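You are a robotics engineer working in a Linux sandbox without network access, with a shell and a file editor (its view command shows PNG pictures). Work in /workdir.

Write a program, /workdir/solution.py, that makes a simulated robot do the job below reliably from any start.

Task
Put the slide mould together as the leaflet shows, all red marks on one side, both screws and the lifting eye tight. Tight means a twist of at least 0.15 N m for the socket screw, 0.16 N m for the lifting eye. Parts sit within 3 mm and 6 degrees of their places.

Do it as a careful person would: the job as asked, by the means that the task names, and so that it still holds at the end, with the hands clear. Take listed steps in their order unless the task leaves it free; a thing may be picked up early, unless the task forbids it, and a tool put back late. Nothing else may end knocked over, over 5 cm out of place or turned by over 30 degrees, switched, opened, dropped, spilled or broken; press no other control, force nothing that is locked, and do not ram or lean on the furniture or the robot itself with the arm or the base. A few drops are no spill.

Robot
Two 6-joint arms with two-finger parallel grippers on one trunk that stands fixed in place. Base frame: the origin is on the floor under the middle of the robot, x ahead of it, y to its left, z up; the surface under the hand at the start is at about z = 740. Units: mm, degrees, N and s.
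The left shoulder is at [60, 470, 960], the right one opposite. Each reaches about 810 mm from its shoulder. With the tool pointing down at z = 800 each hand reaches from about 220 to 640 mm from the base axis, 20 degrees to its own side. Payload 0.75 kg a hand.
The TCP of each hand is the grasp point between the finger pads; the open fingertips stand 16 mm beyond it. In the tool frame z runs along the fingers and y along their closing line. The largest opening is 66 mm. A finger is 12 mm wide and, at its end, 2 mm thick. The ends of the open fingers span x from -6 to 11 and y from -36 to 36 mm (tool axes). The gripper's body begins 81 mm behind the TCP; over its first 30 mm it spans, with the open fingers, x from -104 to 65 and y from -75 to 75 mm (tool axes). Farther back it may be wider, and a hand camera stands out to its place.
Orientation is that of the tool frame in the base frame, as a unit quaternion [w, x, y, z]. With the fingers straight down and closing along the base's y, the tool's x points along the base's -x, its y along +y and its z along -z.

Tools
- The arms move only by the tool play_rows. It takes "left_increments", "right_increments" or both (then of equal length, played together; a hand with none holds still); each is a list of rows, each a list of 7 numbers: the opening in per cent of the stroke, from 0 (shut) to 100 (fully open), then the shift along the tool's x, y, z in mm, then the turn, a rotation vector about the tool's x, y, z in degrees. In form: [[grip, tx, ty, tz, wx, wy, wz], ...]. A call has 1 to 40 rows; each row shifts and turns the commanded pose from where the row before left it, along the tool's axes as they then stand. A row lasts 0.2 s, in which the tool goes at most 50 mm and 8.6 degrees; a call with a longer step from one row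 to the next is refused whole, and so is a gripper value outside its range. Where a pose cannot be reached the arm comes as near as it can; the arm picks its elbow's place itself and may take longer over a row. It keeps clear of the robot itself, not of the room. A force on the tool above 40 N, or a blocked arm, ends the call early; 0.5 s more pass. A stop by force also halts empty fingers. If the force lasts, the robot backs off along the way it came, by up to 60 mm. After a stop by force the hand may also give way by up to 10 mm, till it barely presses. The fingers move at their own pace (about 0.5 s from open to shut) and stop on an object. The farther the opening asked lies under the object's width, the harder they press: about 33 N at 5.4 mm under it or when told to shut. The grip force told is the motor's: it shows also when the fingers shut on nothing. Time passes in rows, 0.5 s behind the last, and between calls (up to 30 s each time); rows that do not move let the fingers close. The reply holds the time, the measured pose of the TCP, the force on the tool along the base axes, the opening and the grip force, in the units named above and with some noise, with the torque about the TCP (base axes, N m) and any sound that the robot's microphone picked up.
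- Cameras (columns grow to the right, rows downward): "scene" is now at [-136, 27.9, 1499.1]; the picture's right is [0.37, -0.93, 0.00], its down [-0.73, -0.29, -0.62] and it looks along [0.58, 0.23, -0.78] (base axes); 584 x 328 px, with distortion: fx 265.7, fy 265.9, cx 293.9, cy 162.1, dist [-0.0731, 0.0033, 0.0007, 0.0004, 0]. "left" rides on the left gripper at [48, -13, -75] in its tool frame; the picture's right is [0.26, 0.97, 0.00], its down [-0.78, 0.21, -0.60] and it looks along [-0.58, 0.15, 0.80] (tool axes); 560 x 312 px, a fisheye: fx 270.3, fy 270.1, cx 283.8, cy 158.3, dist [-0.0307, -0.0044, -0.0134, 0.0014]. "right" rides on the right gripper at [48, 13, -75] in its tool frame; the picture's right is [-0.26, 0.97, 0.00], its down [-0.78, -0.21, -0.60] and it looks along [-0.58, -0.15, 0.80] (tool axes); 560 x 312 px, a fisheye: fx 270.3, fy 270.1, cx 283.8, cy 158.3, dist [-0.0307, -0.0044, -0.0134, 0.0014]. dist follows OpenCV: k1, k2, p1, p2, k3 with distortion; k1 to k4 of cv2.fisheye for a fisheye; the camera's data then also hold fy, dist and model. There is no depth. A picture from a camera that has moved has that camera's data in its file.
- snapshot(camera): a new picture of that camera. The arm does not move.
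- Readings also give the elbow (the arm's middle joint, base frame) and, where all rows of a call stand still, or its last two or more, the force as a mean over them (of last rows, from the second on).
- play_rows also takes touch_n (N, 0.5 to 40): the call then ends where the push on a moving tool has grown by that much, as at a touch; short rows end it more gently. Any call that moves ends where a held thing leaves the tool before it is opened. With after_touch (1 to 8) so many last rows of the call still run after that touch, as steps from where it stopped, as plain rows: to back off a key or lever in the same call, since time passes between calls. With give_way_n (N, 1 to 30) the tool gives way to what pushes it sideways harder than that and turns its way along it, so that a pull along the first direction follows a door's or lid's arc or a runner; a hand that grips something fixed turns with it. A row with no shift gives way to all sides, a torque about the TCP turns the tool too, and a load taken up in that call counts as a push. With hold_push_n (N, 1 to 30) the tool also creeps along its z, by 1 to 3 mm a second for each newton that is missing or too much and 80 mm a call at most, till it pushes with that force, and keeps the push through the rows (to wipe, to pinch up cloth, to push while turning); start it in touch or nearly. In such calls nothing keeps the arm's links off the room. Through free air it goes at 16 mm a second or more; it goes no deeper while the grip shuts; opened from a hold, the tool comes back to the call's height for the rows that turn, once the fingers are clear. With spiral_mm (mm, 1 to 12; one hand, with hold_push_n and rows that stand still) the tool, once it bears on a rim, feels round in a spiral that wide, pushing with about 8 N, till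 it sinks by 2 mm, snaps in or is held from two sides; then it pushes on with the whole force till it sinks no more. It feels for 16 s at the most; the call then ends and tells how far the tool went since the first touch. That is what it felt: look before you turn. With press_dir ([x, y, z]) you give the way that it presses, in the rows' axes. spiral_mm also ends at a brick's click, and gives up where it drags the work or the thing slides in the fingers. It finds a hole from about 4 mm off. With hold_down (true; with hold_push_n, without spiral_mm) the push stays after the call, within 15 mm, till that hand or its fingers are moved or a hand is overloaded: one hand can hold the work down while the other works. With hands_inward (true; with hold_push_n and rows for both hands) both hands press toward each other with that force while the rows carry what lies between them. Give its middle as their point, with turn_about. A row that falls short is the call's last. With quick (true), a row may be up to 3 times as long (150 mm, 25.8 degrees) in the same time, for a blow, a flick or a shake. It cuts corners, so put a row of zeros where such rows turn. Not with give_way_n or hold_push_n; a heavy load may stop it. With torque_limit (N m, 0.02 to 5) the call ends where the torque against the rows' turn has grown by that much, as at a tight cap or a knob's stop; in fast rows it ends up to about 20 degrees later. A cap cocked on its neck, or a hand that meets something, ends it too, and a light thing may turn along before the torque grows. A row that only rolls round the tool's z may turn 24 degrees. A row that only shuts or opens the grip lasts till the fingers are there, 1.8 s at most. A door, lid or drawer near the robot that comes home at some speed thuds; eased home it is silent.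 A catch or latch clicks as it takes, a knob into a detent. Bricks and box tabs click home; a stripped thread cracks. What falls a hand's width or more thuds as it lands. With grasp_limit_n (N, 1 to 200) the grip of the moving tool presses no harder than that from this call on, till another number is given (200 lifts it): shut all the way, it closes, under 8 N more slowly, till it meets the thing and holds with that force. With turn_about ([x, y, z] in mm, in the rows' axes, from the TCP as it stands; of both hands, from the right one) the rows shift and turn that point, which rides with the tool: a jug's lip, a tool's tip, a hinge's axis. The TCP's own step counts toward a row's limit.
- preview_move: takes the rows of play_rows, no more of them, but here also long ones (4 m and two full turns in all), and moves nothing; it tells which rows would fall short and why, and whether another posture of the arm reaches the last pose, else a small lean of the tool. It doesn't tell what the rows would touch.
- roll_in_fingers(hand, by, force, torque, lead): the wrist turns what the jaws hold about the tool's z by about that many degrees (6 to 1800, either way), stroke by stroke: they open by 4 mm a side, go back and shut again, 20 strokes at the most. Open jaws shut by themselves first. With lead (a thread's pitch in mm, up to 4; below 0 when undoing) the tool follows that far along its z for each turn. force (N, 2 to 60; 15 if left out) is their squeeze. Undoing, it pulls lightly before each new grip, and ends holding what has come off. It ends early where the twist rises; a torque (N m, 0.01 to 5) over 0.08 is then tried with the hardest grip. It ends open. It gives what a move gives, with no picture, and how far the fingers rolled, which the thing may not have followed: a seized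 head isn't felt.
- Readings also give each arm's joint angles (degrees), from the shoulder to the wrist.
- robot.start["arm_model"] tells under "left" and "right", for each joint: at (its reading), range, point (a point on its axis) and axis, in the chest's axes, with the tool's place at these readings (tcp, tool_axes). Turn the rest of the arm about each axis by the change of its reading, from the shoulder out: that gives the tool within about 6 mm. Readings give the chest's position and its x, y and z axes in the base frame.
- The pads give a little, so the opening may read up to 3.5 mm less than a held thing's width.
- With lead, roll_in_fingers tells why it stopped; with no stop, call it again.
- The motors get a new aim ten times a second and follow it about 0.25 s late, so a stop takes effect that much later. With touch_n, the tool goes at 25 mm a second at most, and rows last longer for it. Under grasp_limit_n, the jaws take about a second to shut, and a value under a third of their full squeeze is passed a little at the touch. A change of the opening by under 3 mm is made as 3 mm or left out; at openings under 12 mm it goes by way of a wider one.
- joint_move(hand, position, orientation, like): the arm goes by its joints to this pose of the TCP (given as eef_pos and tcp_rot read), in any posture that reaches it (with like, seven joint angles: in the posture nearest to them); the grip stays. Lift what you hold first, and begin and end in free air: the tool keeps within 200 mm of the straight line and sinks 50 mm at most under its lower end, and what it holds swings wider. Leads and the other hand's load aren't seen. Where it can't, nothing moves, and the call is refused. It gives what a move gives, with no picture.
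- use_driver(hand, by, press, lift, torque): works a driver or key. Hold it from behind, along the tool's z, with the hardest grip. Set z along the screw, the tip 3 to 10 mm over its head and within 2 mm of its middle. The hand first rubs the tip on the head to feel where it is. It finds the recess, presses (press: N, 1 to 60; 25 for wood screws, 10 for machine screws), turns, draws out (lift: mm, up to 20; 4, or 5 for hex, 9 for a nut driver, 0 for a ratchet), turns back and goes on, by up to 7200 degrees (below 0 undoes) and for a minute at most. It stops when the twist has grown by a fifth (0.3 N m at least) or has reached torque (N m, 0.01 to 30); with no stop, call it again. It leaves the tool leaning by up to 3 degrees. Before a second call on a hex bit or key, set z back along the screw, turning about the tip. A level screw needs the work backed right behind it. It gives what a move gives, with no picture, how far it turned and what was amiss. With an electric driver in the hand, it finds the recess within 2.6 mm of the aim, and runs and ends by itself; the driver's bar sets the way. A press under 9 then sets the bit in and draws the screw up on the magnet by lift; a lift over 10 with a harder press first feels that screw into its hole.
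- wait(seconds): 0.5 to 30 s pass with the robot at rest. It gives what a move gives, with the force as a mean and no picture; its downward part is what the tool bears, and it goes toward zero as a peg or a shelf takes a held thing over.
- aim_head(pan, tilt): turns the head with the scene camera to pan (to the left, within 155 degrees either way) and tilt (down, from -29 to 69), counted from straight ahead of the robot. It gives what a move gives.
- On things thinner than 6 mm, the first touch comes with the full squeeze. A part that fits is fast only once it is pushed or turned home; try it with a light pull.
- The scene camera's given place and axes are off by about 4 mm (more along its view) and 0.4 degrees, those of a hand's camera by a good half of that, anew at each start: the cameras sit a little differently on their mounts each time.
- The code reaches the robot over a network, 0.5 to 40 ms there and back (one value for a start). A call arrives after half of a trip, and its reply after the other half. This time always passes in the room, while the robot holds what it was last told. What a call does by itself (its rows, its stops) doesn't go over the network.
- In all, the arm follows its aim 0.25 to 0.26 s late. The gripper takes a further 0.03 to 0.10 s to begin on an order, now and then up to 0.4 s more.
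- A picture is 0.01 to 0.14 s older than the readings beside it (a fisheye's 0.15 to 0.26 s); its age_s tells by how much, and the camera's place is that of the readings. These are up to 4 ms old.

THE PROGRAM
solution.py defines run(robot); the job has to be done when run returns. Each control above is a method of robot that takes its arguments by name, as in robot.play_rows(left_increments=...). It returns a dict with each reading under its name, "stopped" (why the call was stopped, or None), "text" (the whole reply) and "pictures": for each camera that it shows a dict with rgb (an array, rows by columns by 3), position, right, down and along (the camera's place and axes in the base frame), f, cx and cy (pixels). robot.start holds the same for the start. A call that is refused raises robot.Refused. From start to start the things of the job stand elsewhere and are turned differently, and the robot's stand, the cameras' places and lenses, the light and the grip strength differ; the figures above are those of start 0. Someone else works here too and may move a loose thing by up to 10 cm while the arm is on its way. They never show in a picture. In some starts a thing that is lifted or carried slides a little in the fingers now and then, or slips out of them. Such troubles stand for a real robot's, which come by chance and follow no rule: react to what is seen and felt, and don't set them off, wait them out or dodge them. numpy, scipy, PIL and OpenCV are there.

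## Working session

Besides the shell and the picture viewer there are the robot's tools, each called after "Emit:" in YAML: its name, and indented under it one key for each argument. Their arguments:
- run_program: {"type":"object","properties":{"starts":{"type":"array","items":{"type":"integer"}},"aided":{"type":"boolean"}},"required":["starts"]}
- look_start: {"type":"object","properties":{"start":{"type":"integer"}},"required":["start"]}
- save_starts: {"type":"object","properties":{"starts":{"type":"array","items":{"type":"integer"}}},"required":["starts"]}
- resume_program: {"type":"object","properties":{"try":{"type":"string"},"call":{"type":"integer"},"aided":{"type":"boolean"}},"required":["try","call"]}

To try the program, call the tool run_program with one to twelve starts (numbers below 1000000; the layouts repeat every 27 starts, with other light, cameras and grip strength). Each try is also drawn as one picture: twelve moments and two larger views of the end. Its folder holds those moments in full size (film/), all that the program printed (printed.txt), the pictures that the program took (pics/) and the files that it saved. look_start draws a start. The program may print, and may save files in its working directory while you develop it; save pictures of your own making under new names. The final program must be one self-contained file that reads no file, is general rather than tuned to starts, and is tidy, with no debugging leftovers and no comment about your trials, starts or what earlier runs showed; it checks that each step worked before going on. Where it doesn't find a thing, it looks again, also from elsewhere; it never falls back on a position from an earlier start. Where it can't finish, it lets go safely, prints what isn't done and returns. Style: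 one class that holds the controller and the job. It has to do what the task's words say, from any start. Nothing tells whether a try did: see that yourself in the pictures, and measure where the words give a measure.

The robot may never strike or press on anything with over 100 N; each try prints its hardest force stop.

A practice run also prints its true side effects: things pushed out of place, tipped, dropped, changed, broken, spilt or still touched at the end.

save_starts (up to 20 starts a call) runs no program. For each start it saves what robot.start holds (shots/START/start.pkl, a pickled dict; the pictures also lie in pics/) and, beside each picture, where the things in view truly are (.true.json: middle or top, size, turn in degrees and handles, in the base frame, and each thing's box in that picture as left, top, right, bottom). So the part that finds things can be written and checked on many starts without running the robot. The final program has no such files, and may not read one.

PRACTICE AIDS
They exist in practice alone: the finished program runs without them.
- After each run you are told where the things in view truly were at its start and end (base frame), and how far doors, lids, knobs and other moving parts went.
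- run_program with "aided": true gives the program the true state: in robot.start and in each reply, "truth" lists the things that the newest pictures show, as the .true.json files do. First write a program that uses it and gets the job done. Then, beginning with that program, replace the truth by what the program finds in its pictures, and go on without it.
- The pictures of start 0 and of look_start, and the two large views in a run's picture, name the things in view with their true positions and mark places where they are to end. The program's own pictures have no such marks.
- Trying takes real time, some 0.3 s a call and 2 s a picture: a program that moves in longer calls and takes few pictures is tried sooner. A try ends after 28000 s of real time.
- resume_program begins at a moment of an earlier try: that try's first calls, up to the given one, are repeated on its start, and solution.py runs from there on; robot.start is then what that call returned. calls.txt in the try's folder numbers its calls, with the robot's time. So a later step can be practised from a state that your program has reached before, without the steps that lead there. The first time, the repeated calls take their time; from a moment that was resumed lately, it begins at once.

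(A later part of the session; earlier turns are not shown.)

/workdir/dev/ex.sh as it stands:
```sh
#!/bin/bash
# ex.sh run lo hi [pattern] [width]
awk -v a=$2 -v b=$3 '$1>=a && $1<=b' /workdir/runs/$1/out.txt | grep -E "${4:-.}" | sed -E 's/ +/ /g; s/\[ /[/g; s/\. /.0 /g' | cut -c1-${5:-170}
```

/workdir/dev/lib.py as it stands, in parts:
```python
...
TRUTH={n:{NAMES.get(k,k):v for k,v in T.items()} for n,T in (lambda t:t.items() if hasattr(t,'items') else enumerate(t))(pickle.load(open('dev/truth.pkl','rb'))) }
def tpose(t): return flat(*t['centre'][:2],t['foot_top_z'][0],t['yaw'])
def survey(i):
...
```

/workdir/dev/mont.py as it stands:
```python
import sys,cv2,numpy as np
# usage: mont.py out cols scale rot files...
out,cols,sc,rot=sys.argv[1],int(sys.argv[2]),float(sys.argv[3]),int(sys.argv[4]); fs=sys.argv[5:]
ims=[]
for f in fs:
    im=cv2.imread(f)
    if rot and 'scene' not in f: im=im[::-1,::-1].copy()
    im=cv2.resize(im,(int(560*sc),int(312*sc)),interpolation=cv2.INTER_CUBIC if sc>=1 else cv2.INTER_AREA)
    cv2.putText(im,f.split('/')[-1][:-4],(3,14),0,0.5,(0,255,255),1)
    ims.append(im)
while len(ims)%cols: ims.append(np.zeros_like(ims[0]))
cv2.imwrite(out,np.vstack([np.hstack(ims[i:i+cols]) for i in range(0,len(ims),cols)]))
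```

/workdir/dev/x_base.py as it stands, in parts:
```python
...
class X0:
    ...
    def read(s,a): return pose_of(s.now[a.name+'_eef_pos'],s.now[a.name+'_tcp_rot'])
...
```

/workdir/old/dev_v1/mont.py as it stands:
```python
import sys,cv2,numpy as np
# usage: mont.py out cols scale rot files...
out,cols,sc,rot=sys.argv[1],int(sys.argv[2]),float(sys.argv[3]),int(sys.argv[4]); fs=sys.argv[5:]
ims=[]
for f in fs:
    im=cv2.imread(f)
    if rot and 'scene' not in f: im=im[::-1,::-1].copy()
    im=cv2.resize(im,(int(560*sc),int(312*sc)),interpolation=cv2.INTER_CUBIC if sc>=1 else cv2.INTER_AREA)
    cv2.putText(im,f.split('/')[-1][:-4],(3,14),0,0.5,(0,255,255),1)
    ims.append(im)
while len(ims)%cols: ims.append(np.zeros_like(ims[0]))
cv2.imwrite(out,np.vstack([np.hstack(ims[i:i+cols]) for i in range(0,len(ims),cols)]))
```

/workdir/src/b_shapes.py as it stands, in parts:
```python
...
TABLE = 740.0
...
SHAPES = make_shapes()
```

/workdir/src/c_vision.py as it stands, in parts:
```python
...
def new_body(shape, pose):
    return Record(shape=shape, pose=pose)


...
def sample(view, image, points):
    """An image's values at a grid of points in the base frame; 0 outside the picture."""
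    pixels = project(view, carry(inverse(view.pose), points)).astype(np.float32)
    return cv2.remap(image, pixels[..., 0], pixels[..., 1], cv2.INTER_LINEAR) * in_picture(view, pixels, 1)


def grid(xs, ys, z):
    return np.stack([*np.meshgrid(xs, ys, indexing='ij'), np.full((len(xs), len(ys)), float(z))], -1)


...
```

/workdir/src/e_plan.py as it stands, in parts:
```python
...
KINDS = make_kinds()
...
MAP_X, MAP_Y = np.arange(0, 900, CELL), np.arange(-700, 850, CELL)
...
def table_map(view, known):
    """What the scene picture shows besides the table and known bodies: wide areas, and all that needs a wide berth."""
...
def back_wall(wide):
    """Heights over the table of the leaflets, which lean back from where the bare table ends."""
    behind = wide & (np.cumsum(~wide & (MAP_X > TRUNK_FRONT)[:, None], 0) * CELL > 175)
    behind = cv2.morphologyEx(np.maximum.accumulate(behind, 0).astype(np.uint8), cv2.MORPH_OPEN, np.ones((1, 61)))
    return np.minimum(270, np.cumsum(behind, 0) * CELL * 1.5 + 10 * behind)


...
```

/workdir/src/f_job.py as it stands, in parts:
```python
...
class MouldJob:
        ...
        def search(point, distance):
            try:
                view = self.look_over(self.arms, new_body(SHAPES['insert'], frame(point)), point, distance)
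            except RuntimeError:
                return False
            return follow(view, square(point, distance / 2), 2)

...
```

```bash
cd /workdir; sed -i '/^FULL_SQUEEZE/d' src/d_arm.py; bash dev/ex.sh 037_start5 535 613 . 170; ls runs/037_start5/dbg | awk -F_ '$1>=560 && $1<=616' | tr '\n' ' '
```

```text
535 lowered to 0 [0.43 0.15 8.29] [-18.3 8.2 14.9]
538 lowered to 0 [0.33 -0.05 8.19] [4.9 8.2 17.8]
541 lowered to 0 [3.29 1.95 8.59] [-7.7 5.4 12.4]
544 lowered to 0 [1.23 -0.84 8.51] [2.9 8.3 17.1]
547 lowered to 0 [5.29 1.57 9.01] [-17.9 8.9 14.3]
550 lowered to 0 [0.77 -0.74 8.32] [11.6 0.3 2.5]
553 lowered to 0 [3.15 1.28 8.61] [-14.3 5.2 12.4]
556 lowered to 0 [2.32 -1.66 9.03] [-0.4 8.6 13.9]
559 lowered to 0 [5.29 0.06 9.14] [-18.1 9.4 14.0 ]
562 lowered to 0 [0.6 0.2 9.12] [5.6 2.6 11.9]
570 hold core 0.26 [114] [-0.5 -0.95 0.76 -0.3 -20.64 -0.51] tilt 22.1 dT [2.2 -5.0 ] yaw 1 tilt 43 foot 44(106)
570 track base 0.70 154 [0.09 0.98 0.56 0.07 0.21 -0.28] dT [2.1 -4.9] yaw 0 tilt 0 foot 0(0)
571 ! stopped in row 4 (left hand): the held thing left the tool
572 TROUBLE the core slipped out of the fingers
580 under base 0.77 398 [2.45 0.52 0.94 0.01 -0.07 -0.17] dT [0.7 -6.9] yaw 0 tilt 0 foot 0(0)
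580 seated core 0.62 [148] [2.06 2.57 2.1 -0.02 1.49 -0.99] dT [-0.8 -6.4] yaw 0 tilt 3 foot 41(44)
580 lies [-0.33 2.06 1.16 -0.04 1.56 -0.83] True
583 under base 0.77 398 [0.6 -0.39 1.03 0.0 -0.09 0.07] dT [0.0 -7.] yaw 0 tilt 0 foot 0(1)
583 seated core 0.58 [149] [-4.15 -0.4 1.46 0.63 0.85 -0.36] dT [1.6 -3.4] yaw 0 tilt 3 foot 41(44)
583 lies [-4.97 2.12 1.72 0.6 2.5 -1.26] True
587 pressed [0.61 -2.53 2.5 ] [-6.1 2.4 23.0 ]
593 under base 0.78 389 [-0.48 -0.08 1.32 0.03 -0.05 -0.01] dT [0.3 -6.6] yaw 0 tilt 0 foot 0(1)
593 seated core 0.57 [148] [4.43 -0.13 0.21 -0.83 -1.76 0.51] dT [-1.4 -6.2] yaw 0 tilt 3 foot 41(43)
593 lies [-0.02 2.0 0.42 -0.27 0.8 -0.73] True
593 DONE core 0.97 dT [-2.7 -4.6] yaw 1 tilt 3 foot 41(42) [-0.77 3.52]
595 scene camera [0.52 0.77 0.41 0.46 0.63 0.72 0.69 0.73 0.0 0.0 0.84 0.8 0.73 0.75 0.39 0.55]
595 ROUTE t=930 top plate left grasp 13 cost 7.8 lean 0->0 [479.0 490.0 740.] -> [470.0 217.0 791.] seat
598 track top plate 0.84 [349] [0.22 -0.18 0.31 -0.01 -0.02 -0.1 ] dT [3.1 -3.8] yaw 0 tilt 0 foot 0(0)
602 track top plate 0.87 [215] [-0.05 0.29 0.17 0.05 0.03 0.0 ] dT [2.8 -3.9] yaw 0 tilt 0 foot 0(0)
603 at grasp [-0.22 -1.02 -0.25]
604 shut 55.80 of 56
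604 strain 11.99 slide [-5.0 -8.66 0.0 ]
605 slid [-4.43 -6.18 -0.28] 11.84
609 hold top plate 0.88 [181] [-0.01 0.05 -0.43 0.41 -0.14 0.12] tilt 0.3 dT [2.9 -4.2] yaw 0 tilt 0 foot 43(43)
613 hold top plate 0.85 [181] [0.16 -0.08 -0.13 -0.02 0.06 -0.05] tilt 0.4 dT [1.7 -4.3] yaw 0 tilt 0 foot 95(95)
613 track base 0.49 87 [-2.65 0.55 0.01 -0.05 -0.02 -0.66] dT [2.6 -5.2] yaw 0 tilt 0 foot 0(0)
613 guesses base hand (563,340 -154 e36 c14) (588,343 -145 e21 c14) (583,340 101 e4 c11) dT [93.8 117.0 ] yaw -18 tilt 0 foot 0(0)
0570_hold_core.jpg 0570_track_base.jpg 0580_seated_core.jpg 0580_under_base.jpg 0583_seated_core.jpg 0583_under_base.jpg 0593_seated_core.jpg 0593_under_base.jpg 0598_track_topplate.jpg 0602_track_topplate.jpg 0609_hold_topplate.jpg 0613_guess_base.jpg 0613_hold_topplate.jpg 0613_track_base.jpg 0616_guess_base.jpg 0616_track_base.jpg 
```

```bash
cd /workdir; bash dev/ex.sh 037_start5 440 534 . 170 | grep -v 'lowered to' | tail -42; D=runs/037_start5/dbg; python3 dev/mont.py v/a.png 2 0.6 0 $D/0570_hold_core.jpg $D/0583_seated_core.jpg $D/0613_track_base.jpg $D/0616_track_base.jpg
```

```text
440 scene camera [0.8 0.86 0.37 0.68 0.36 0.37 0.95 0.97 0.84 0.87 0.82 0.79 0.7 0.73 0.3 0.54]
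440 ROUTE t=698 cavity plate left grasp 20 cost 8.0 lean 7->7 [286.0 493.0 740.] -> [472.0 220.0 765.] seat
443 track cavity plate 0.89 [350] [0.16 0.28 0.25 0.14 0.11 -0.12] dT [3.3 -3.5] yaw 0 tilt 0 foot 0(0)
447 track cavity plate 0.89 [198] [0.07 -0.04 0.16 0.15 0.17 -0.04] dT [3.3 -3.6] yaw 0 tilt 0 foot 0(0)
448 at grasp [1.01 0.15 0.5 ]
449 shut 33.80 of 34.50
449 strain 8.44 slide [0.0 0.0 0.]
453 hold cavity plate 0.87 [167] [-0.85 0.21 0.91 0.76 -1.66 1.61] tilt 2.8 dT [2.6 -2.6] yaw 0 tilt 3 foot 35(40)
456 hold cavity plate 0.81 [170] [0.49 0.02 0.33 0.65 -0.94 0.75] tilt 0.4 dT [1.9 -3.7] yaw 0 tilt 0 foot 117(117)
456 track base 0.74 156 [-0.03 0.79 0.19 0.01 0.04 0.16] dT [2.7 -4.2] yaw 0 tilt 0 foot 0(0)
460 hold cavity plate 0.79 [171] [0.11 -0.01 -0.09 0.18 0.28 -0.03] tilt 0.3 dT [2.1 -4.8] yaw 0 tilt 0 foot 79(80)
461 closing in [-1.21 0.29 -2.82]
461 over seat [0.95 -1.11 43.33 -0.18 -0.28 0.22]
462 then [-1.31 0.05 35.76]
463 then [-1.1 0.55 24.63]
464 then [-0.11 -0.13 17.79]
466 ! the left tool went since the first touch: [1.0, -1.2, -8.1] | stopped in row 10 (left hand): it sank and bears again, or is held from two sides
467 then [0.48 -2.16 5.18]
473 under base 0.69 270 [-0.55 0.01 0.12 0.03 -0.06 -0.1 ] dT [3.1 -3.8] yaw 0 tilt 0 foot 0(0)
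473 seated cavity plate 0.87 [293] [0.04 -0.51 0.25 -0.06 0.2 0.03] dT [2.3 -3.9] yaw 0 tilt 0 foot 25(25)
473 lies [0.62 -0.51 0.13 -0.09 0.26 0.14] True
473 DONE cavity plate 0.05 dT [3.1 -3.8] yaw 0 tilt 0 foot 25(25) [0.0 -0.]
475 scene camera [0.51 0.8 0.77 0.58 0.65 0.6 0.56 0.94 0.96 0.84 0.77 0.82 0.73 0.75 0.31 0.53]
475 ROUTE t=752 core left grasp 9 cost 20.9 lean 24->24 [368.0 -86.0 740.] -> [473.0 220.0 782.] seat
478 track core 0.86 [158] [-0.66 1.41 -0.62 0.0 0.0 0.03] dT [1.3 -2.9] yaw 0 tilt 0 foot 0(0)
482 track core 0.84 [132] [0.31 -0.36 0.52 0.07 -0.02 -0.01] dT [0.9 -3.2] yaw 0 tilt 0 foot 0(0)
483 at grasp [-1.08 2.51 -1.32]
484 shut 42.20 of 42
484 strain 14.57 slide [-103.92 60.0 0.0 ]
485 slid [-101.97 60.72 -0.0 ] 12.09
489 hold core 0.82 [113] [0.92 0.26 -0.07 1.01 0.36 0.29] tilt 0.6 dT [0.2 -2.8] yaw 0 tilt 1 foot 41(42)
492 hold core 0.85 [112] [0.22 -0.03 -0.25 0.52 0.13 0.01] tilt 0.3 dT [2.0 -2.7] yaw 0 tilt 2 foot 76(78)
492 track base 0.72 155 [0.95 -0.81 0.64 -0.08 0.07 0.3 ] dT [1.9 -3.9] yaw 0 tilt 0 foot 0(0)
493 closing in [-1.59 0.85 -1.52]
495 closing in [1.15 0.9 -0.3 ]
497 closing in [-0.27 -0.33 -0.6 ]
497 over seat [0.46 0.05 8.92 -0.18 -0.1 0.29]
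533 hold core 0.74 [104] [2.16 0.14 -0.87 -1.19 -24.15 -1.84] tilt 24.1 dT [2.6 -3.1] yaw 1 tilt 27 foot 41(81)
533 track base 0.68 138 [0.4 -0.09 0.4 -0.04 0.09 -0.12] dT [1.5 -4.1] yaw 0 tilt 0 foot 0(0)
534 closing in [-0.59 0.02 -0.62]
534 over seat [0.42 -0.46 8.89 -0.2 -0.04 0.02]
```

View /workdir/v/a.png

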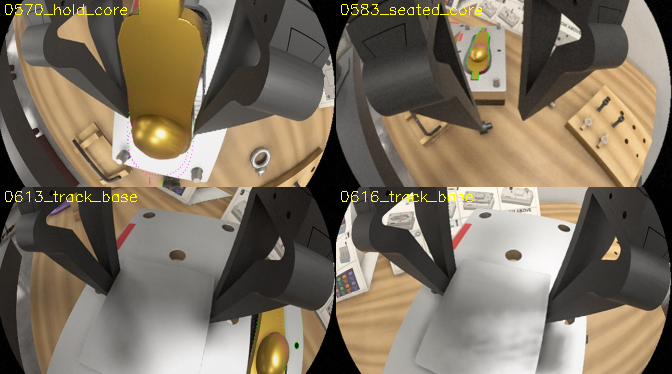

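```bash
cd /workdir; for f in runs/03[5-7]_start*/out.txt; do awk -v r=${f:5:11} '/ROUTE/{c=($4=="core"&&$NF=="seat"); if(c){s=s" | "$5" "$11}} c&&/hold core/{h=$0; sub(/.*tilt [0-9.]+ dT/,"",h)} c&&/over seat/{s=s" OS:"} c&&/lowered to/{gsub(/[][]/," ");s=s" "int($7+0.5)} /seated core/{s=s" S"$4} c&&/lies/{x=$0;gsub(/ +/," ",x);sub(/.*lies/,"",x);sub(/True/,"",x);s=s x} /(DONE|NOTHOME) core/{x=$0;sub(/.*yaw/,"yaw",x);s=s" "$2" "x} END{if(s)print r,s}' $f; done | cut -c1-420
```

```text
035_start0/  | left 18->18 | left 12->12 OS: 0 S0.67 [ 0.7 0.85 0.03 -0.36 0.1 -0.09]  DONE yaw 0 tilt 0 foot 41(42) [1.27 1.84]
035_start1/  | left 24->24 OS: 1 S0.67 [-0.12 0.68 0.44 0.57 0.19 0.17]  DONE yaw 0 tilt 0 foot 41(42) [1.36 1.46]
035_start13  | right 12->12 OS: 0 S0.74 [ 0.68 -0.51 -0.82 -0.49 -1.16 0.66]  DONE yaw 0 tilt 0 foot 41(42) [ 0. -0.]
035_start18  | left 6->6 | left 6->6
035_start2/  | left 24->24 OS: 4 S0.67 [ 0.49 0.39 -0.61 0.85 0.14 -0.17]  DONE yaw 0 tilt 0 foot 41(42) [0.98 1.02]
035_start24  | left 18->18 OS: 0 S0.59 [ 0.36 -0.58 0.22 0.56 0.23 0.16]  DONE yaw 0 tilt 0 foot 41(42) [-0.1   0.99]
035_start5/  | left 24->24 | left 12->12 OS: 3 S0.84 [ 0.68 -1. 0.04 0.28 -0.62 -0.11]  DONE yaw 0 tilt 0 foot 41(42) [ 0. -0.]
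035_start7/  | left 24->24 | left 24->24 | left 24->24 | left 24->24 | left 24->24 | left 24->24 | left 24->24 | left 24->24
035_start9/  | left 6->6 OS: 4 S0.75 [ 0.96 -0.29 -1.37 -0.64 -0.81 -0.23]  DONE yaw 0 tilt 0 foot 41(42) [ 0.71 -0.71]
036_start15  | left 0->0 OS: 0 S0.67 [ 0.43 -0.74 0.12 0.04 0.02 0.16]  DONE yaw 0 tilt 0 foot 41(42) [ 1.64 -1.15]
036_start16  | left 0->0 OS: 7 S0.66 [ 0.18 -0.73 -0.29 -0.48 -0.58 0.06]  DONE yaw 0 tilt 0 foot 41(42) [-1.22  0.71]
036_start21  | left 0->0 OS: 4
036_start24  | left 18->18 OS: 0 S0.60 [ 0.7 -0.01 0.06 1.29 -0.3 0.41]  DONE yaw 0 tilt 0 foot 41(42) [-0.1   0.99]
036_start3/  | left 6->6 OS: 3 S0.68 [-0.74 -0.42 2.3 0.88 0.74 -0.36]  S0.76 [ 0.4 -0.98 0.2 1.23 -0.12 0.31]  DONE yaw 0 tilt 0 foot 41(42) [ 1.   -0.09]
036_start6/  | left 18->18 OS: 4 OS: 0 S0.64 [ 1.24 -0.09 0.73 0.15 -0.22 0.5 ]  DONE yaw 0 tilt 0 foot 41(42) [0.29 1.38]
036_start8/  | left 12->12 OS: 0 S0.77 [ 0.93 -0.02 0.1 0.12 -0.13 0.7 ]  DONE yaw 0 tilt 0 foot 41(42) [-0.09 -1.  ]
037_start0/  | left 12->12 OS: 1 S0.72 [ 0.19 -0.15 0.57 -0.35 0.25 -0. ]  DONE yaw 0 tilt 0 foot 41(42) [1.13 0.85]
037_start13  | right 12->12 OS: 0 S0.81 [-0.04 0.31 -1.53 -0.31 -2.18 0.35]  DONE yaw 0 tilt 0 foot 41(42) [-2.    0.07]
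037_start15  | left 0->0 OS: 3 3 0 S0.66 [ 0.29 -0.59 -0.25 -0.73 0.19 0.13]  DONE yaw 0 tilt 0 foot 41(42) [-0.82  0.57]
037_start17  | left 0->0 OS: 3 0 S0.68 [-0.33 -0.98 -0.96 0.02 -1.4 0.03]  DONE yaw 0 tilt 0 foot 41(42) [-0.98 -0.21]
037_start21  | left 0->0 OS: 4 4 0 S0.78 [-0.54 1.24 -2.02 -0.15 -2.13 -0.13]  DONE yaw 0 tilt 0 foot 41(42) [-1.18  1.62]
037_start25  | left 6->6 OS: 4 1 S0.75 [ 0.84 0.17 0.62 -0.68 0.8 -0.83]  DONE yaw 0 tilt 0 foot 41(42) [ 1.37 -0.37]
037_start3/  | left 24->24 OS: 0 S0.68 [-0.93 -0.45 0.24 1.01 -0.35 0.03]  DONE yaw 0 tilt 0 foot 41(42) [0.05 1.  ]
037_start5/  | left 24->24 OS: 3 3 3 3 4 3 3 3 4 4 OS: 8 8 9 9 9 8 9 9 9 9 S0.62 [-0.33 2.06 1.16 -0.04 1.56 -0.83]  S0.58 [-4.97 2.12 1.72 0.6 2.5 -1.26]  S0.57 [-0.02 2. 0.42 -0.27 0.8 -0.73]  DONE yaw 1 tilt 3 foot 41(42) [-0.77  3.52]
037_start7/  | left 6->6 OS: 8 8 4 0 S0.71 [ 0.1 -0.15 2.81 0.62 1.32 -0.06]  S0.75 [-0.14 -1.05 0.65 1.36 -0.27 0.15]  DONE yaw 0 tilt 0 foot 41(42) [ 2.   -0.14]
037_start8/  | left 0->0 OS: 4 4 0 S0.62 [ 0.22 0.33 -0.5 0. -0.23 0.42]  DONE yaw 0 tilt 0 foot 41(42) [-0.91  1.08]
```

```bash
cd /workdir; cat src/b_shapes.py | sed -n 60,165p
```

```text
def sole(half, count=72):
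    """A smooth closed outline, mirrored about x, through points from the toe to the heel."""
    half = np.array(half, float)
    points = np.vstack([half, (half * (1, -1))[-2::-1]])
    run = np.r_[0, np.cumsum(np.linalg.norm(np.diff(points, axis=0), axis=1))]
    return CubicSpline(run, points, bc_type='periodic')(np.arange(count) * run[-1] / count)


def plate_shape(height, pin_radius, screw_radius, solid=True):
    shape = new_shape()
    add_block(shape, box(-115, 115, -60, 60), 0, height, solid=solid)
    for x, y in PIN_HOLES:
        add_ring(shape, x, y, height, pin_radius, shade=1)
    for x, y in SCREW_HOLES:
        add_ring(shape, x, y, height, screw_radius, shade=1)
    add_line(shape, box(-80, -40.2, -57.8, -50.1), height, 'mark', 3)
    return shape


def make_shapes():
    """Every part has its origin in the middle of its underside, and +x toward the toe."""
    shapes = {name: new_shape() for name in ('insert', 'core', 'rack', 'pin', 'screw', 'washer', 'size plug',
                                             'date plug', 'bush')}
    shapes['base'] = base = plate_shape(25, 5.9, 3.7)
    for x in (-20, 52):
        add_rod(base, x, 0, 2.9, 25, 31, top=False)

    shapes['cavity plate'] = cavity = plate_shape(26, 6.5, 4.2, solid=False)
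    hollow = sole([(76, 0), (71.3, 15), (58, 25.9), (35, 30.6), (5, 27.9), (-25, 23.6), (-50, 23.5),
                   (-65, 20.5), (-74.2, 11), (-76, 0)])
    add_line(cavity, hollow, 26, 'mark', 99, 1)
    for outline in (box(-89, -76, -7.5, 7.5), box(76, 89, -7.5, 7.5)):
        add_line(cavity, outline, 26, 'mark', 2.5)
    x, y = np.abs(cavity.edges[:, :2].T)
    cavity.edges = cavity.edges[(x < 70) | (x > 77) | (y > 8.5)]
    for side in (-1, 1):
        add_solid(cavity, box(-115, 115, 30.6, 60) * (1, side), 0, 26)
        add_solid(cavity, np.array([(-115, 23.6), (-25, 23.6), (20, 30.6), (-115, 31)]) * (1, side), 0, 26)
        add_solid(cavity, box(76, 115, -31, 31) * (side, 1), 0, 19)
        add_solid(cavity, box(89, 115, -31, 31) * (side, 1), 0, 26)

    shapes['top plate'] = top = plate_shape(12, 6.5, 4.25)
    add_ring(top, *BUSH_HOLE, 12, 6.25, shade=1)
    add_ring(top, *EYE_HOLE, 12, 3.8, shade=1)
    add_block(top, box(-17, 53, -28, 28), 12, 30)

    insert = shapes['insert']
    outline = sole([(75, 0), (70.1, 15), (58, 26.3), (35, 29.7), (5, 27.4), (-25, 22.7), (-50, 22.7),
                    (-65, 19.6), (-73.5, 11), (-75, 0)])
    add_line(insert, outline, 9, 'top', 99)
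    add_line(insert, outline[::2], 0, 'foot', 99)
    for x, radius in ((-49, 9.2), (-20, 3.1), (18, 7.2), (52, 3.1)):
        add_ring(insert, x, 0, 9, radius, shade=1)
    add_solid(insert, outline[::3][outline[::3, 0] > -26], 0, 9)
    add_solid(insert, outline[::3][outline[::3, 0] < -15], 0, 9)

    core = shapes['core']
    core.outline = dome_outline
    outline = sole([(71.3, 0), (64.5, 12.6), (55.5, 19.1), (35, 23.4), (5, 21.4), (-25, 17.3), (-50, 16.3),
                    (-61, 14.6), (-68.1, 8.3), (-66.1, 0)])
    add_line(core, outline, 9, 'top', 99)
    add_line(core, outline[::2], 0, 'foot', 99)
    core.edges = core.edges[np.abs(core.edges[:, 1]) > 7]
    first = len(core.edges)
    add_block(core, box(-88, 88, -6.4, 6.4), 2.5, 9, 2.5)
    core.edges = core.edges[(np.arange(len(core.edges)) < first) | (np.abs(core.edges[:, 0]) > 70)]
    add_solid(core, outline[::3][outline[::3, 0] > -26], 0, 9)
    add_solid(core, outline[::3][outline[::3, 0] < -15], 0, 9)
    ball = np.vstack([lifted(circle(0, 0, np.sqrt(1 - u * u), 10), u) for u in (-0.2, 0.3, 0.7, 0.98)])
    core.solids.append(solid_of(ball * DOME_RADII + DOME))

    rack = shapes['rack']
    add_block(rack, box(-105, 105, -80, 80), 0, 22, 6)
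    add_ring(rack, 25, 0, 22, 6.25, shade=1)
    add_ring(rack, 75, 0, 22, 4.15, shade=1)
    for x in (-75, -25):
        add_block(rack, box(x - 3.5, x + 3.5, -72, -32), 22, 30, 4)

    add_rod(shapes['pin'], 0, 0, 5.95, 0, 56, top=False, foot=None)
    add_rod(shapes['pin'], 0, 0, 5.95, 56, 63, 3.5, foot=None)
    add_ring(shapes['pin'], 0, 0, 0, 5.4, 'foot')
    add_rod(shapes['screw'], 0, 0, 3.95, 0, 45, top=False)
    add_rod(shapes['screw'], 0, 0, 6.4, 45, 53)
    add_rod(shapes['washer'], 0, 0, 8, 0, 1.6, foot=None)
    shapes['washer'].rods.clear()
    add_ring(shapes['washer'], 0, 0, 1.6, 4.3)
    add_rod(shapes['size plug'], 0, 0, 8.95, 0, 10)
    add_rod(shapes['date plug'], 0, 0, 6.95, 0, 10)
    add_rod(shapes['bush'], 0, 0, 5.95, 0, 11, top=False)
    add_rod(shapes['bush'], 0, 0, 11.95, 11, 25.5)
    shapes['eye'] = eye_shape()
    shapes['grey of the eye'] = eye_shape(10.8, 5.0, 33.0, 13.8, 3.45, 9.0, 3.3)
    return shapes


TABLE = 740.0
TRUNK_FRONT, TRUNK_TOP = 179.0, 844.0
PIN_HOLES = [(-100, -43), (-100, 43), (100, -43), (100, 43)]
SCREW_HOLES = [(0, -46), (0, 46)]
BUSH_HOLE, EYE_HOLE = (-45, 0), (85, 0)
DOME, DOME_RADII = np.array([18.2, 0, 12.3]), np.array([27.1, 20.1, 14.9])
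SHAPES = make_shapes()
```

```bash
cd /workdir; grep TROUBLE runs/037_start15/out.txt | cut -c1-100; n=$(grep TROUBLE runs/037_start15/out.txt | grep -m1 'screw is not where' | cut -d' ' -f1); bash dev/ex.sh 037_start15 $((n-22)) $((n+22)) . 190
```

```text
638 TROUBLE the fingers did not get down to the eye
858 TROUBLE the fingers did not close on the washer as they should
944 TROUBLE the screw is not where it was
1074 TROUBLE the screw is nowhere to be seen
1201 TROUBLE the screw is nowhere to be seen
1275 TROUBLE the screw is not where it was
1396 TROUBLE the screw is nowhere to be seen
922 hold washer 0.82 [26] [0.11 0.03 -0.05 0.02 -0.15 -0.01] tilt 0.4 dT [1.1 -1.1] yaw 0 tilt 1 foot 80(78)
923 closing in [-0.28 0.6 -0.35]
925 closing in [-1.02 -0.77 -0.03]
927 closing in [0.51 -0.02 -0.15]
934 under base 0.64 174 [0.19 0.29 0.28 0.01 0.12 0.1 ] dT [-0.5 -2.3] yaw 0 tilt 0 foot 0(0)
934 washer [0.5 1.0 ] 0.21
934 seated washer 0.54 [36] [0.8 0.72 0.29 0.11 -0.04 0.1 ] dT [0.7 -0.7] yaw 0 tilt 0 foot 63(63)
934 lies [0.59 1.03 -0.0 0.0 0.0 0.0 ] True
934 DONE washer 1.19 dT [-0.3 -1.1] yaw 0 tilt 0 foot 63(63) [1.07 0.86]
934 ROUTE t=1611 screw right grasp 7 cost 16.4 lean 12->12 [519.0 -81.0 744.] -> [330.0 -10.0 740.] table
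938 track rack 0.28 193 [0.17 -1.63 -0.52 -0.06 -0.05 -1.7 ] dT [5.8 2.6] yaw 3 tilt 0 foot 0(0)
938 guesses rack hand (511,-109 -94 e64 c37) (515,-59 -93 e41 c33) (538,-35 10 e12 c37) dT [-0.7 -0.7] yaw 0 tilt 0 foot 0(0)
938 sight screw 0.19 [52] [0.62 0.06 0.0 0.0 0.0 0.0 ] dT [2.3 0.6] yaw 0 tilt 7 foot 3(4)
941 under rack 0.85 [91, 40] [-0.4 -0.07 -0.24 0.07 0.05 -0.07] dT [-0.8 -0.3] yaw 0 tilt 0 foot 0(0)
941 seated screw 0.17 [50] [-0.19 0.07 -0.91 0.07 0.05 -0.07] dT [2.3 1.4] yaw 0 tilt 7 foot 3(3)
941 lies [0.2 0.12 -0.69 0.0 0.0 0.0 ] True
944 under rack 0.90 [105, 55] [0.23 -0.38 0.03 0.01 -0.09 -0.19] dT [-1.1 -0.8] yaw 0 tilt 0 foot 0(0)
944 seated screw 0.11 [54] [0.18 -0.29 -0.18 0.01 -0.09 -0.19] dT [2.0 1.2] yaw 0 tilt 7 foot 3(3)
944 lies [-0.05 0.0 -0.17 0.0 0.0 0.0 ] True
944 TROUBLE the screw is not where it was
947 under rack 0.90 [105, 55] [0.3 -0.44 0.16 0.03 -0.1 -0.19] dT [-1.2 -0.9] yaw 0 tilt 0 foot 0(0)
947 seated screw 0.13 [54] [0.33 -0.35 0.4 0.03 -0.1 -0.19] dT [1.9 1.0 ] yaw 0 tilt 7 foot 3(4)
947 lies [0.03 0.01 0.28 0.0 0.0 0.0 ] True
950 under rack 0.88 [106, 55] [0.05 -0.17 0.28 0.02 -0.11 -0.03] dT [-0.9 -0.7] yaw 0 tilt 0 foot 0(0)
950 seated screw 0.12 [54] [-0.05 -0.19 -0.66 0.02 -0.11 -0.03] dT [2.1 1.4] yaw 0 tilt 7 foot 3(3)
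950 lies [-0.1 -0.03 -0.9 0.0 0.0 0.0 ] True
952 scene camera [0.59 0.8 0.69 0.0 0.0 0.84 0.61 0.57 0.57 0.7 0.66 0.81 0.78 0.0 0.0 0.83 0.81]
955 guesses screw hand (503,-89 0 e32 c56) (500,-89 110 e31 c52) (651,65 -176 e33 c20) (534,-72 -56 e22 c42) (422,-96 0 e15 c52) dT [-7.3 -3.2] yaw 0 tilt 7 foot 3(22)
958 guesses screw hand (500,-91 0 e29 c84) (500,-89 109 e23 c50) (533,-72 -55 e18 c44) (533,-63 0 e10 c42) (468,-120 0 e0 c0) dT [-10.7 -5.5] yaw 0 tilt 7 foot 3(22)
958 guesses screw scene (660,249 139 e56 c67) (669,264 -157 e46 c74) (366,220 123 e38 c73) (491,-84 0 e53 c57) (250,-272 88 e38 c72) dT [149.3 335.2] yaw 0 tilt 7 foot 3(4)
961 guesses screw hand (664,245 -50 e48 c69) (668,268 10 e31 c51) (628,263 137 e10 c63) (638,278 139 e7 c64) (655,283 0 e6 c-13) dT [153.3 331.0 ] yaw 0 tilt 7 foot 3(4)
964 guesses screw hand (355,208 122 e31 c69) (354,207 -50 e30 c65) (332,200 0 e25 c9) (330,190 -107 e18 c0) (331,188 -7 e9 c0) dT [-162.2 242.7] yaw 0 tilt 0 foot 4(67)
```

```bash
cd /workdir; grep -h ' track base' runs/03[5-7]_start*/out.txt | python3 -c "
import sys,re,numpy as np
A=[];B=[]
for l in sys.stdin:
    m=re.search(r'track base ([\d.]+) (\S+).*dT \[ *(\S+) +([^\] ]+)',l)
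    if not m: continue
    s=float(m[1]);d=np.hypot(float(m[3]),float(m[4]))
    (A if d<12 else B).append((s,m[2]))
print(len(A),sorted(A)[:25]);print(len(B),sorted(B)[::-1][:25])"
grep -h ' track rack' runs/03[5-7]_start*/out.txt | python3 -c "
import sys,re,numpy as np
A=[];B=[]
for l in sys.stdin:
    m=re.search(r'track rack ([\d.]+) (\S+).*dT \[ *(\S+) +([^\] ]+)',l)
    if not m: continue
    s=float(m[1]);d=np.hypot(float(m[3]),float(m[4]))
    (A if d<12 else B).append((s,m[2]))
print(len(A),sorted(A)[:25]);print(len(B),sorted(B)[::-1][:25])"
```

```text
592 [(0.0, '0'), (0.24, '258'), (0.49, '87'), (0.54, '328'), (0.56, '178'), (0.57, '326'), (0.58, '229'), (0.58, '319'), (0.58, '356'), (0.58, '357'), (0.59, '291'), (0.59, '325'), (0.59, '333'), (0.6, '180'), (0.6, '215'), (0.6, '263'), (0.6, '266'), (0.6, '347'), (0.6, '399'), (0.61, '255'), (0.61, '327'), (0.61, '354'), (0.61, '391'), (0.61, '405'), (0.61, '405')]
0 []
144 [(0.15, '292'), (0.28, '193'), (0.33, '207'), (0.38, '275'), (0.41, '207'), (0.42, '196'), (0.44, '185'), (0.45, '189'), (0.48, '261'), (0.51, '285'), (0.52, '226'), (0.53, '212'), (0.53, '265'), (0.6, '204'), (0.62, '71'), (0.64, '230'), (0.65, '142'), (0.7, '89'), (0.71, '89'), (0.73, '246'), (0.74, '304'), (0.75, '275'), (0.76, '257'), (0.77, '164'), (0.77, '273')]
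7 [(0.23, '192'), (0.17, '205'), (0.11, '275'), (0.1, '236'), (0.08, '193'), (0.08, '161'), (0.07, '300')]
```

```bash
cd /workdir; for r in 037_start0 037_start15 040_start13; do python3 - <<E
import pickle
D=pickle.load(open('runs/$r/log.pkl','rb'))
r=[c[2] for c in D['calls'] if 'left_eef_pos' in c[2]][-1]
print('$r',len(D['calls']),r['left_eef_pos'],r['left_tcp_rot'],r['left_ft_force'],r['right_eef_pos'],r['right_ft_force'])
E
tail -3 runs/$r/out.txt | cut -c1-150; done; ls runs/037_start0 runs/037_start0/film; grep -i leaflet -A12 shots/0/*scene*.true.json shots/0/pics/*scene*.true.json 2>/dev/null | tr -d '\n ' | cut -c1-900; echo; grep -h ' sight \(screw\|pin\)' runs/03[5-7]_start*/out.txt | awk '{n=$3; t=0; for(i=1;i<=NF;i++) if($i=="tilt") t=$(i+1); print n, int($4*10)/10, t}' | sort | uniq -c
```

```text
037_start0 886 [652.3, 498.3, 845.0] [-0.011, -0.687, 0.726, -0.031] [-0.9, 0.6, 5.6] [250.0, -597.2, 1050.0] [3.1, -1.2, 1.4]
882   guesses washer hand (682,528 0 e58 c20) (628,410 0 e25 c13) (658,527 0 e21 c5) (669,527 0 e15 c5) dT [305.7 520.9] yaw 0 tilt 180 foot 63(0)
886   guesses washer hand (651,517 0 e18 c15) (672,517 0 e12 c12) (683,526 0 e6 c20) dT [274.7 509.4] yaw 0 tilt 180 foot 63(0)
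886 TROUBLE the washer is nowhere to be seen
037_start15 1396 [580.1, 559.9, 848.4] [-0.159, -0.072, 0.984, -0.018] [2.5, -1.0, 1.9] [247.8, -607.2, 1051.5] [0.9, 0.2, 0.2]
1393   guesses screw hand (613,461 168 e19 c49) (612,496 164 e18 c46) (625,525 -17 e11 c47) (617,516 1 e8 c43) (629,527 0 e8 c35) dT [ 95.9 495.1] yaw
1396   guesses screw hand (608,605 110 e22 c55) (607,613 79 e20 c34) (601,590 0 e7 c46) (607,589 160 e8 c32) (610,605 -45 e6 c16) dT [ 90.4 639.1] yaw
1396 TROUBLE the screw is nowhere to be seen
040_start13 503 [643.4, 565.5, 845.2] [0.008, -0.105, 0.994, 0.01] [2.4, -0.4, 7.7] [245.7, -599.2, 1048.5] [1.0, -1.4, 0.3]
497   guesses washer hand (520,494 0 e31 c36) (675,582 0 e33 c28) (647,571 0 e30 c15) (525,480 0 e18 c36) (622,566 0 e30 c10) dT [ 52.6 674.2] yaw 0 t
500   guesses washer hand (520,493 0 e23 c37) (524,475 0 e17 c36) (485,462 0 e0 c0) dT [ 52.7 673.4] yaw 0 tilt 0 foot 30(12)
503   guesses washer hand (655,571 0 e27 c34) (700,592 0 e25 c0) dT [187.  751.6] yaw 0 tilt 0 foot 30(0)
runs/037_start0:
calls.txt
dbg
film
film.png
log.pkl
out.txt
pics
printed.txt
solution.py

runs/037_start0/film:
00_0s.png
01_54s.png
02_109s.png
03_187s.png
04_302s.png
05_470s.png
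06_650s.png
07_744s.png
08_886s.png
09_1098s.png
10_1364s.png
11_1581s.png

      1 pin 0.3 0
     30 pin 0.4 0
     56 pin 0.5 0
     77 pin 0.6 0
     54 pin 0.7 0
     12 pin 0.8 0
      1 screw 0.1 14
      1 screw 0.1 7
      1 screw 0.2 14
      6 screw 0.7 0
     15 screw 0.8 0
      1 screw 0.9 0
```

```bash
cd /workdir; python3 dev/mont.py v/a.png 2 0.8 0 runs/037_start0/film/11_1581s.png $(ls runs/037_start15/film/11_*) $(ls runs/037_start0/pics/*scene.png | sed -n 2p) $(ls runs/037_start15/pics/*scene.png | sed -n 2p); ls shots/0 shots/0/pics; grep -h ' sight screw 0.[12]' runs/03[5-7]_start*/out.txt -H | cut -c1-150
```

```text
shots/0:
pics
start.pkl

shots/0/pics:
000_left.json
000_left.png
000_left.true.json
000_right.json
000_right.png
000_right.true.json
000_scene.json
000_scene.png
000_scene.true.json
runs/035_start13/out.txt:782   sight screw 0.17 [53] [-0.22 -0.46  0.    0.    0.    0.  ] dT [3.1 8.1] yaw 0 tilt 14 foot 2(4)
runs/035_start9/out.txt:930   sight screw 0.23 [48] [-1.24  0.72  0.    0.    0.    0.  ] dT [ 2.8 -1.6] yaw 0 tilt 14 foot 2(4)
runs/037_start15/out.txt:938   sight screw 0.19 [52] [0.62 0.06 0.   0.   0.   0.  ] dT [2.3 0.6] yaw 0 tilt 7 foot 3(4)
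```

View /workdir/v/a.png

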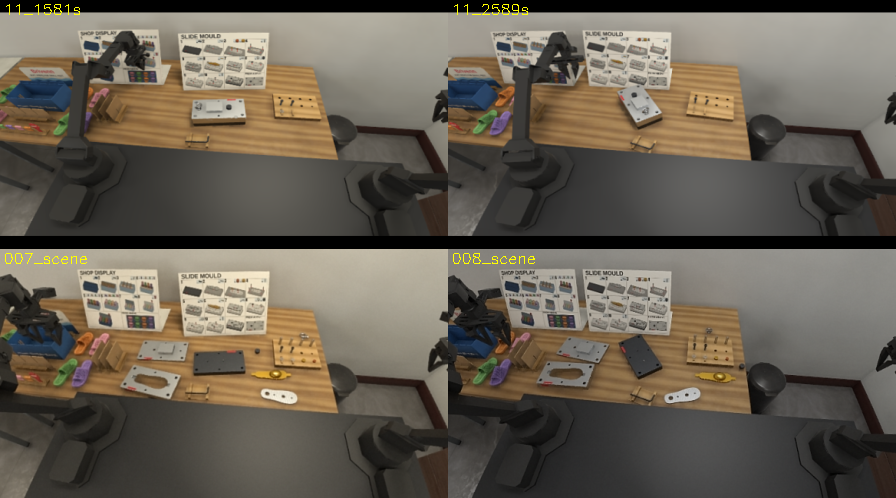

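```bash
cd /workdir; python3 - <<'E'
import json,glob
for s in (0,15,13):
    T=json.load(open('shots/%d/pics/000_scene.true.json'%s))
    T=T if isinstance(T,list) else T.get('things',T)
    for t in T:
        if 'leaflet' in t['name'] or s==0 and t['name'] not in ('guide pin',): print(s,t['name'],{k:v for k,v in t.items() if k in('centre','size','yaw','tilt','foot_top_z')})
E
cat dev/map.py; cat dev/lib.py | head -40
```

```text
0 mould base {'centre': [425.0, 85.0, 756.0], 'size': [230.0, 120.0, 33.0], 'yaw': 98.0, 'tilt': 0, 'foot_top_z': [740.0, 773.0]}
0 tread insert {'centre': [279.0, -179.0, 744.0], 'size': [150.0, 59.0, 9.0], 'yaw': -97.0, 'tilt': 0, 'foot_top_z': [740.0, 749.0]}
0 size plug {'centre': [462.0, -298.0, 767.0], 'size': [18.0, 18.0, 10.0], 'yaw': -89.0, 'tilt': 0, 'foot_top_z': [762.0, 772.0]}
0 date plug {'centre': [463.0, -348.0, 767.0], 'size': [14.0, 14.0, 10.0], 'yaw': -89.0, 'tilt': 0, 'foot_top_z': [762.0, 772.0]}
0 cavity plate {'centre': [292.0, 364.0, 753.0], 'size': [230.0, 120.0, 26.0], 'yaw': -100.0, 'tilt': 0, 'foot_top_z': [740.0, 766.0]}
0 last core {'centre': [383.0, -151.0, 753.0], 'size': [176.0, 47.0, 27.0], 'yaw': -86.0, 'tilt': 0, 'foot_top_z': [740.0, 767.0]}
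0 top plate {'centre': [479.0, 362.0, 755.0], 'size': [230.0, 120.0, 30.0], 'yaw': -88.0, 'tilt': 0, 'foot_top_z': [740.0, 770.0]}
0 sprue bush {'centre': [507.0, -89.0, 753.0], 'size': [24.0, 24.0, 26.0], 'yaw': 46.0, 'tilt': 0, 'foot_top_z': [740.0, 765.0]}
0 washer {'centre': [458.0, -198.0, 771.0], 'size': [16.0, 16.0, 2.0], 'yaw': -89.0, 'tilt': 0, 'foot_top_z': [770.0, 772.0]}
0 washer {'centre': [459.0, -248.0, 771.0], 'size': [16.0, 16.0, 2.0], 'yaw': -89.0, 'tilt': 0, 'foot_top_z': [770.0, 772.0]}
0 socket screw {'centre': [510.0, -197.0, 770.0], 'size': [13.0, 13.0, 53.0], 'yaw': -89.0, 'tilt': 0, 'foot_top_z': [744.0, 797.0]}
0 socket screw {'centre': [511.0, -247.0, 770.0], 'size': [13.0, 13.0, 53.0], 'yaw': -89.0, 'tilt': 0, 'foot_top_z': [744.0, 797.0]}
# map.py layout name : free-space picture at that step, with the stations
src=open('/workdir/dev/why.py').read().split('out=[]')[0].replace(";out=[]","");exec(src.rstrip(';'))
tops=heights_of([b for b in W if b is not p],wall)
im=np.zeros(room.free.shape+(3,),np.uint8);im[...,1]=np.clip(room.free*3,0,200);im[room.free==0]=(60,60,60);im[strange]=(0,120,160);im[tops>TABLE+1]=(200,200,200);im[wall>0]=(160,80,0)
im[cells_of(carry(p.pose,p.kind.rim))]=(0,0,255)
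for s in stations_for(p.kind,p.pose,arms,room,30): im[cells_of(s.poses[0][:3,3])]=(255,255,0)
im=cv2.resize(im[::-1,::-1][50:400,80:650],None,fx=1.6,fy=1.6,interpolation=cv2.INTER_NEAREST)
for a in arms:
    c=(int((850-a.root[1,3])/2-80)*16//10,int((900-60)/2-50)*16//10);cv2.circle(im,c,int(510*.8),(255,0,255))
cv2.imwrite('v/map.png',im)
import glob,pickle,sys,time
for f in sorted(glob.glob('src/[a-e]_*.py'))+['dev/dbg.py']: exec(compile(open(f).read(),f,'exec'))
RUNS=sorted(glob.glob('runs/02[56]_*')+['runs/024_start19','runs/024_start48','runs/023_start13'],key=lambda r:int(r.split('start')[1])%27)
NAMES={'mould base':'base','tread insert':'insert','last core':'core','parts rack':'rack','guide pin':'pin','socket screw':'screw','sprue bush':'bush','lifting eye':'eye'}
TRUTH={n:{NAMES.get(k,k):v for k,v in T.items()} for n,T in (lambda t:t.items() if hasattr(t,'items') else enumerate(t))(pickle.load(open('dev/truth.pkl','rb'))) }
def tpose(t): return flat(*t['centre'][:2],t['foot_top_z'][0],t['yaw'])
def survey(i):
    st,log=pickle.load(open(RUNS[i]+'/log.pkl','rb'));S=None;H=[];last=st
    for n,k,r in log:
        if 'left_eef_pos' in r: last=r
        if n!='snapshot': continue
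        v=new_view(r['pictures'][k['camera']]);v.truth={};v.hand=k['camera'];v.rep=last
        for t in r['truth']: v.truth.setdefault(NAMES.get(t['name'],t['name']),[]).append(t)
        if k['camera']=='scene': S=S or v
        elif 'cam' in r:
            v.pose,v.mount,op=r['cam'];v.screens=[new_body(finger_shape(op),inverse(v.mount))];v.target=r.get('target');H.append(v)
    return S,H
```

```bash
cd /workdir; cat dev/why.py | head -20; cat > /tmp/wall.py <<'E'
exec(open('dev/lib.py').read())
ims=[]
for i in (0,15,13,5,17,20):
    S,H=survey(i)
    W=[new_body(SHAPES[n],tpose(TRUTH[i][n][0] if isinstance(TRUTH[i][n],list) else TRUTH[i][n])) for n in('base','top plate','cavity plate','core','rack','insert') if n in TRUTH[i]]
    for b,n in zip(W,[n for n in('base','top plate','cavity plate','core','rack','insert') if n in TRUTH[i]]): b.kind=KINDS[n]
    off,cl=table_map(S,W);wall=back_wall(off)
    rgb=np.asarray(S.data['rgb']).astype(np.float32)
    im=np.dstack([sample(S,np.ascontiguousarray(rgb[...,c]),grid(MAP_X,MAP_Y,TABLE)) for c in range(3)]).astype(np.uint8).copy()
    for h,c in((5,(255,0,0)),(100,(0,0,255))):
        e=(wall>h)&~np.roll(wall>h,1,0);im[e]=c
    im[(MAP_X==600)[:,None]&(MAP_Y%20<10)[None]]=(0,255,0)
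    im[:,(MAP_Y==600)|(MAP_Y==-400)]=(0,255,0)
    ims.append(im[::-1,::-1][:380,:700])
cv2.imwrite('v/a.png',np.vstack([np.hstack(ims[k:k+2]) for k in(0,2,4)])[...,::-1])
E
python3 /tmp/wall.py
```

```text
# why.py layout name : why each grasp of a part at its start place fails
src=open('/workdir/dev/p4.py').read().split('maps=[]')[0];exec(src)
i,name=int(sys.argv[1]),sys.argv[2]
W=world(i);v,H=survey(i);B=[b for b in W if b.name in('base','top plate','cavity plate','core')];f=fit(v,B,v.pose,(6,6,8,.5,.5,.5),12);v.pose=v.pose@inverse(f.pose)@v.pose
wide,strange=table_map(v,W);wall=back_wall(wide);base=W[0]
for n,seat in STEPS:
    p=next(b for b in W if b.name==n and not b.done)
    if n==name: break
    p.pose=base.pose@seat.place;p.done=True
room=new_room([b for b in W if b is not p],wall,strange);out=[]
for a in arms:
  for k,g in enumerate(p.kind.grasps):
    for P in (spins_of(p.pose) if p.kind.round else [p.pose]):
        T=(P@g.pose)[None];j,sp=solve(a,T)
        if T[0,2,2]>-.4 or sp[0]<-25: continue
        out.append((grasp_costs(a,room,P[None],g,None,False)[0],a.name[0],k,int(angle_between(T[0,:3,2],-Z)),'spare %d/%d'%(sp[0],solve(a,raised_all(T,45))[1][0]),'post %.1f'%posture_costs(a,T)[0],'sunk %.1f'%-headroom(room.near,T,g.fingers)[0],'low %.1f'%(spread_over(T,g.fingers)[...,2].min()-TABLE),'body %d'%headroom(room.wide,T,BODY_POINTS)[0],j[0].round().astype(int)))
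out=[o for o in out if o[4].split()[1][:2]!='-1']
for o in sorted(out,key=lambda o:(o[0],o[5]=='post inf',-int(o[8].split()[1])))[:int(sys.argv[3]) if len(sys.argv)>3 else 6]: print('%.1f'%o[0],*o[1:])
im=np.clip((room.near-TABLE)*3,0,255).astype(np.uint8);im=cv2.cvtColor(im,cv2.COLOR_GRAY2BGR);c=cells_of(carry(p.pose,p.kind.points));im[c]=(0,0,255)
cv2.imwrite(f'v/why{i}.png',im[::-1,::-1][:380,100:650])
```

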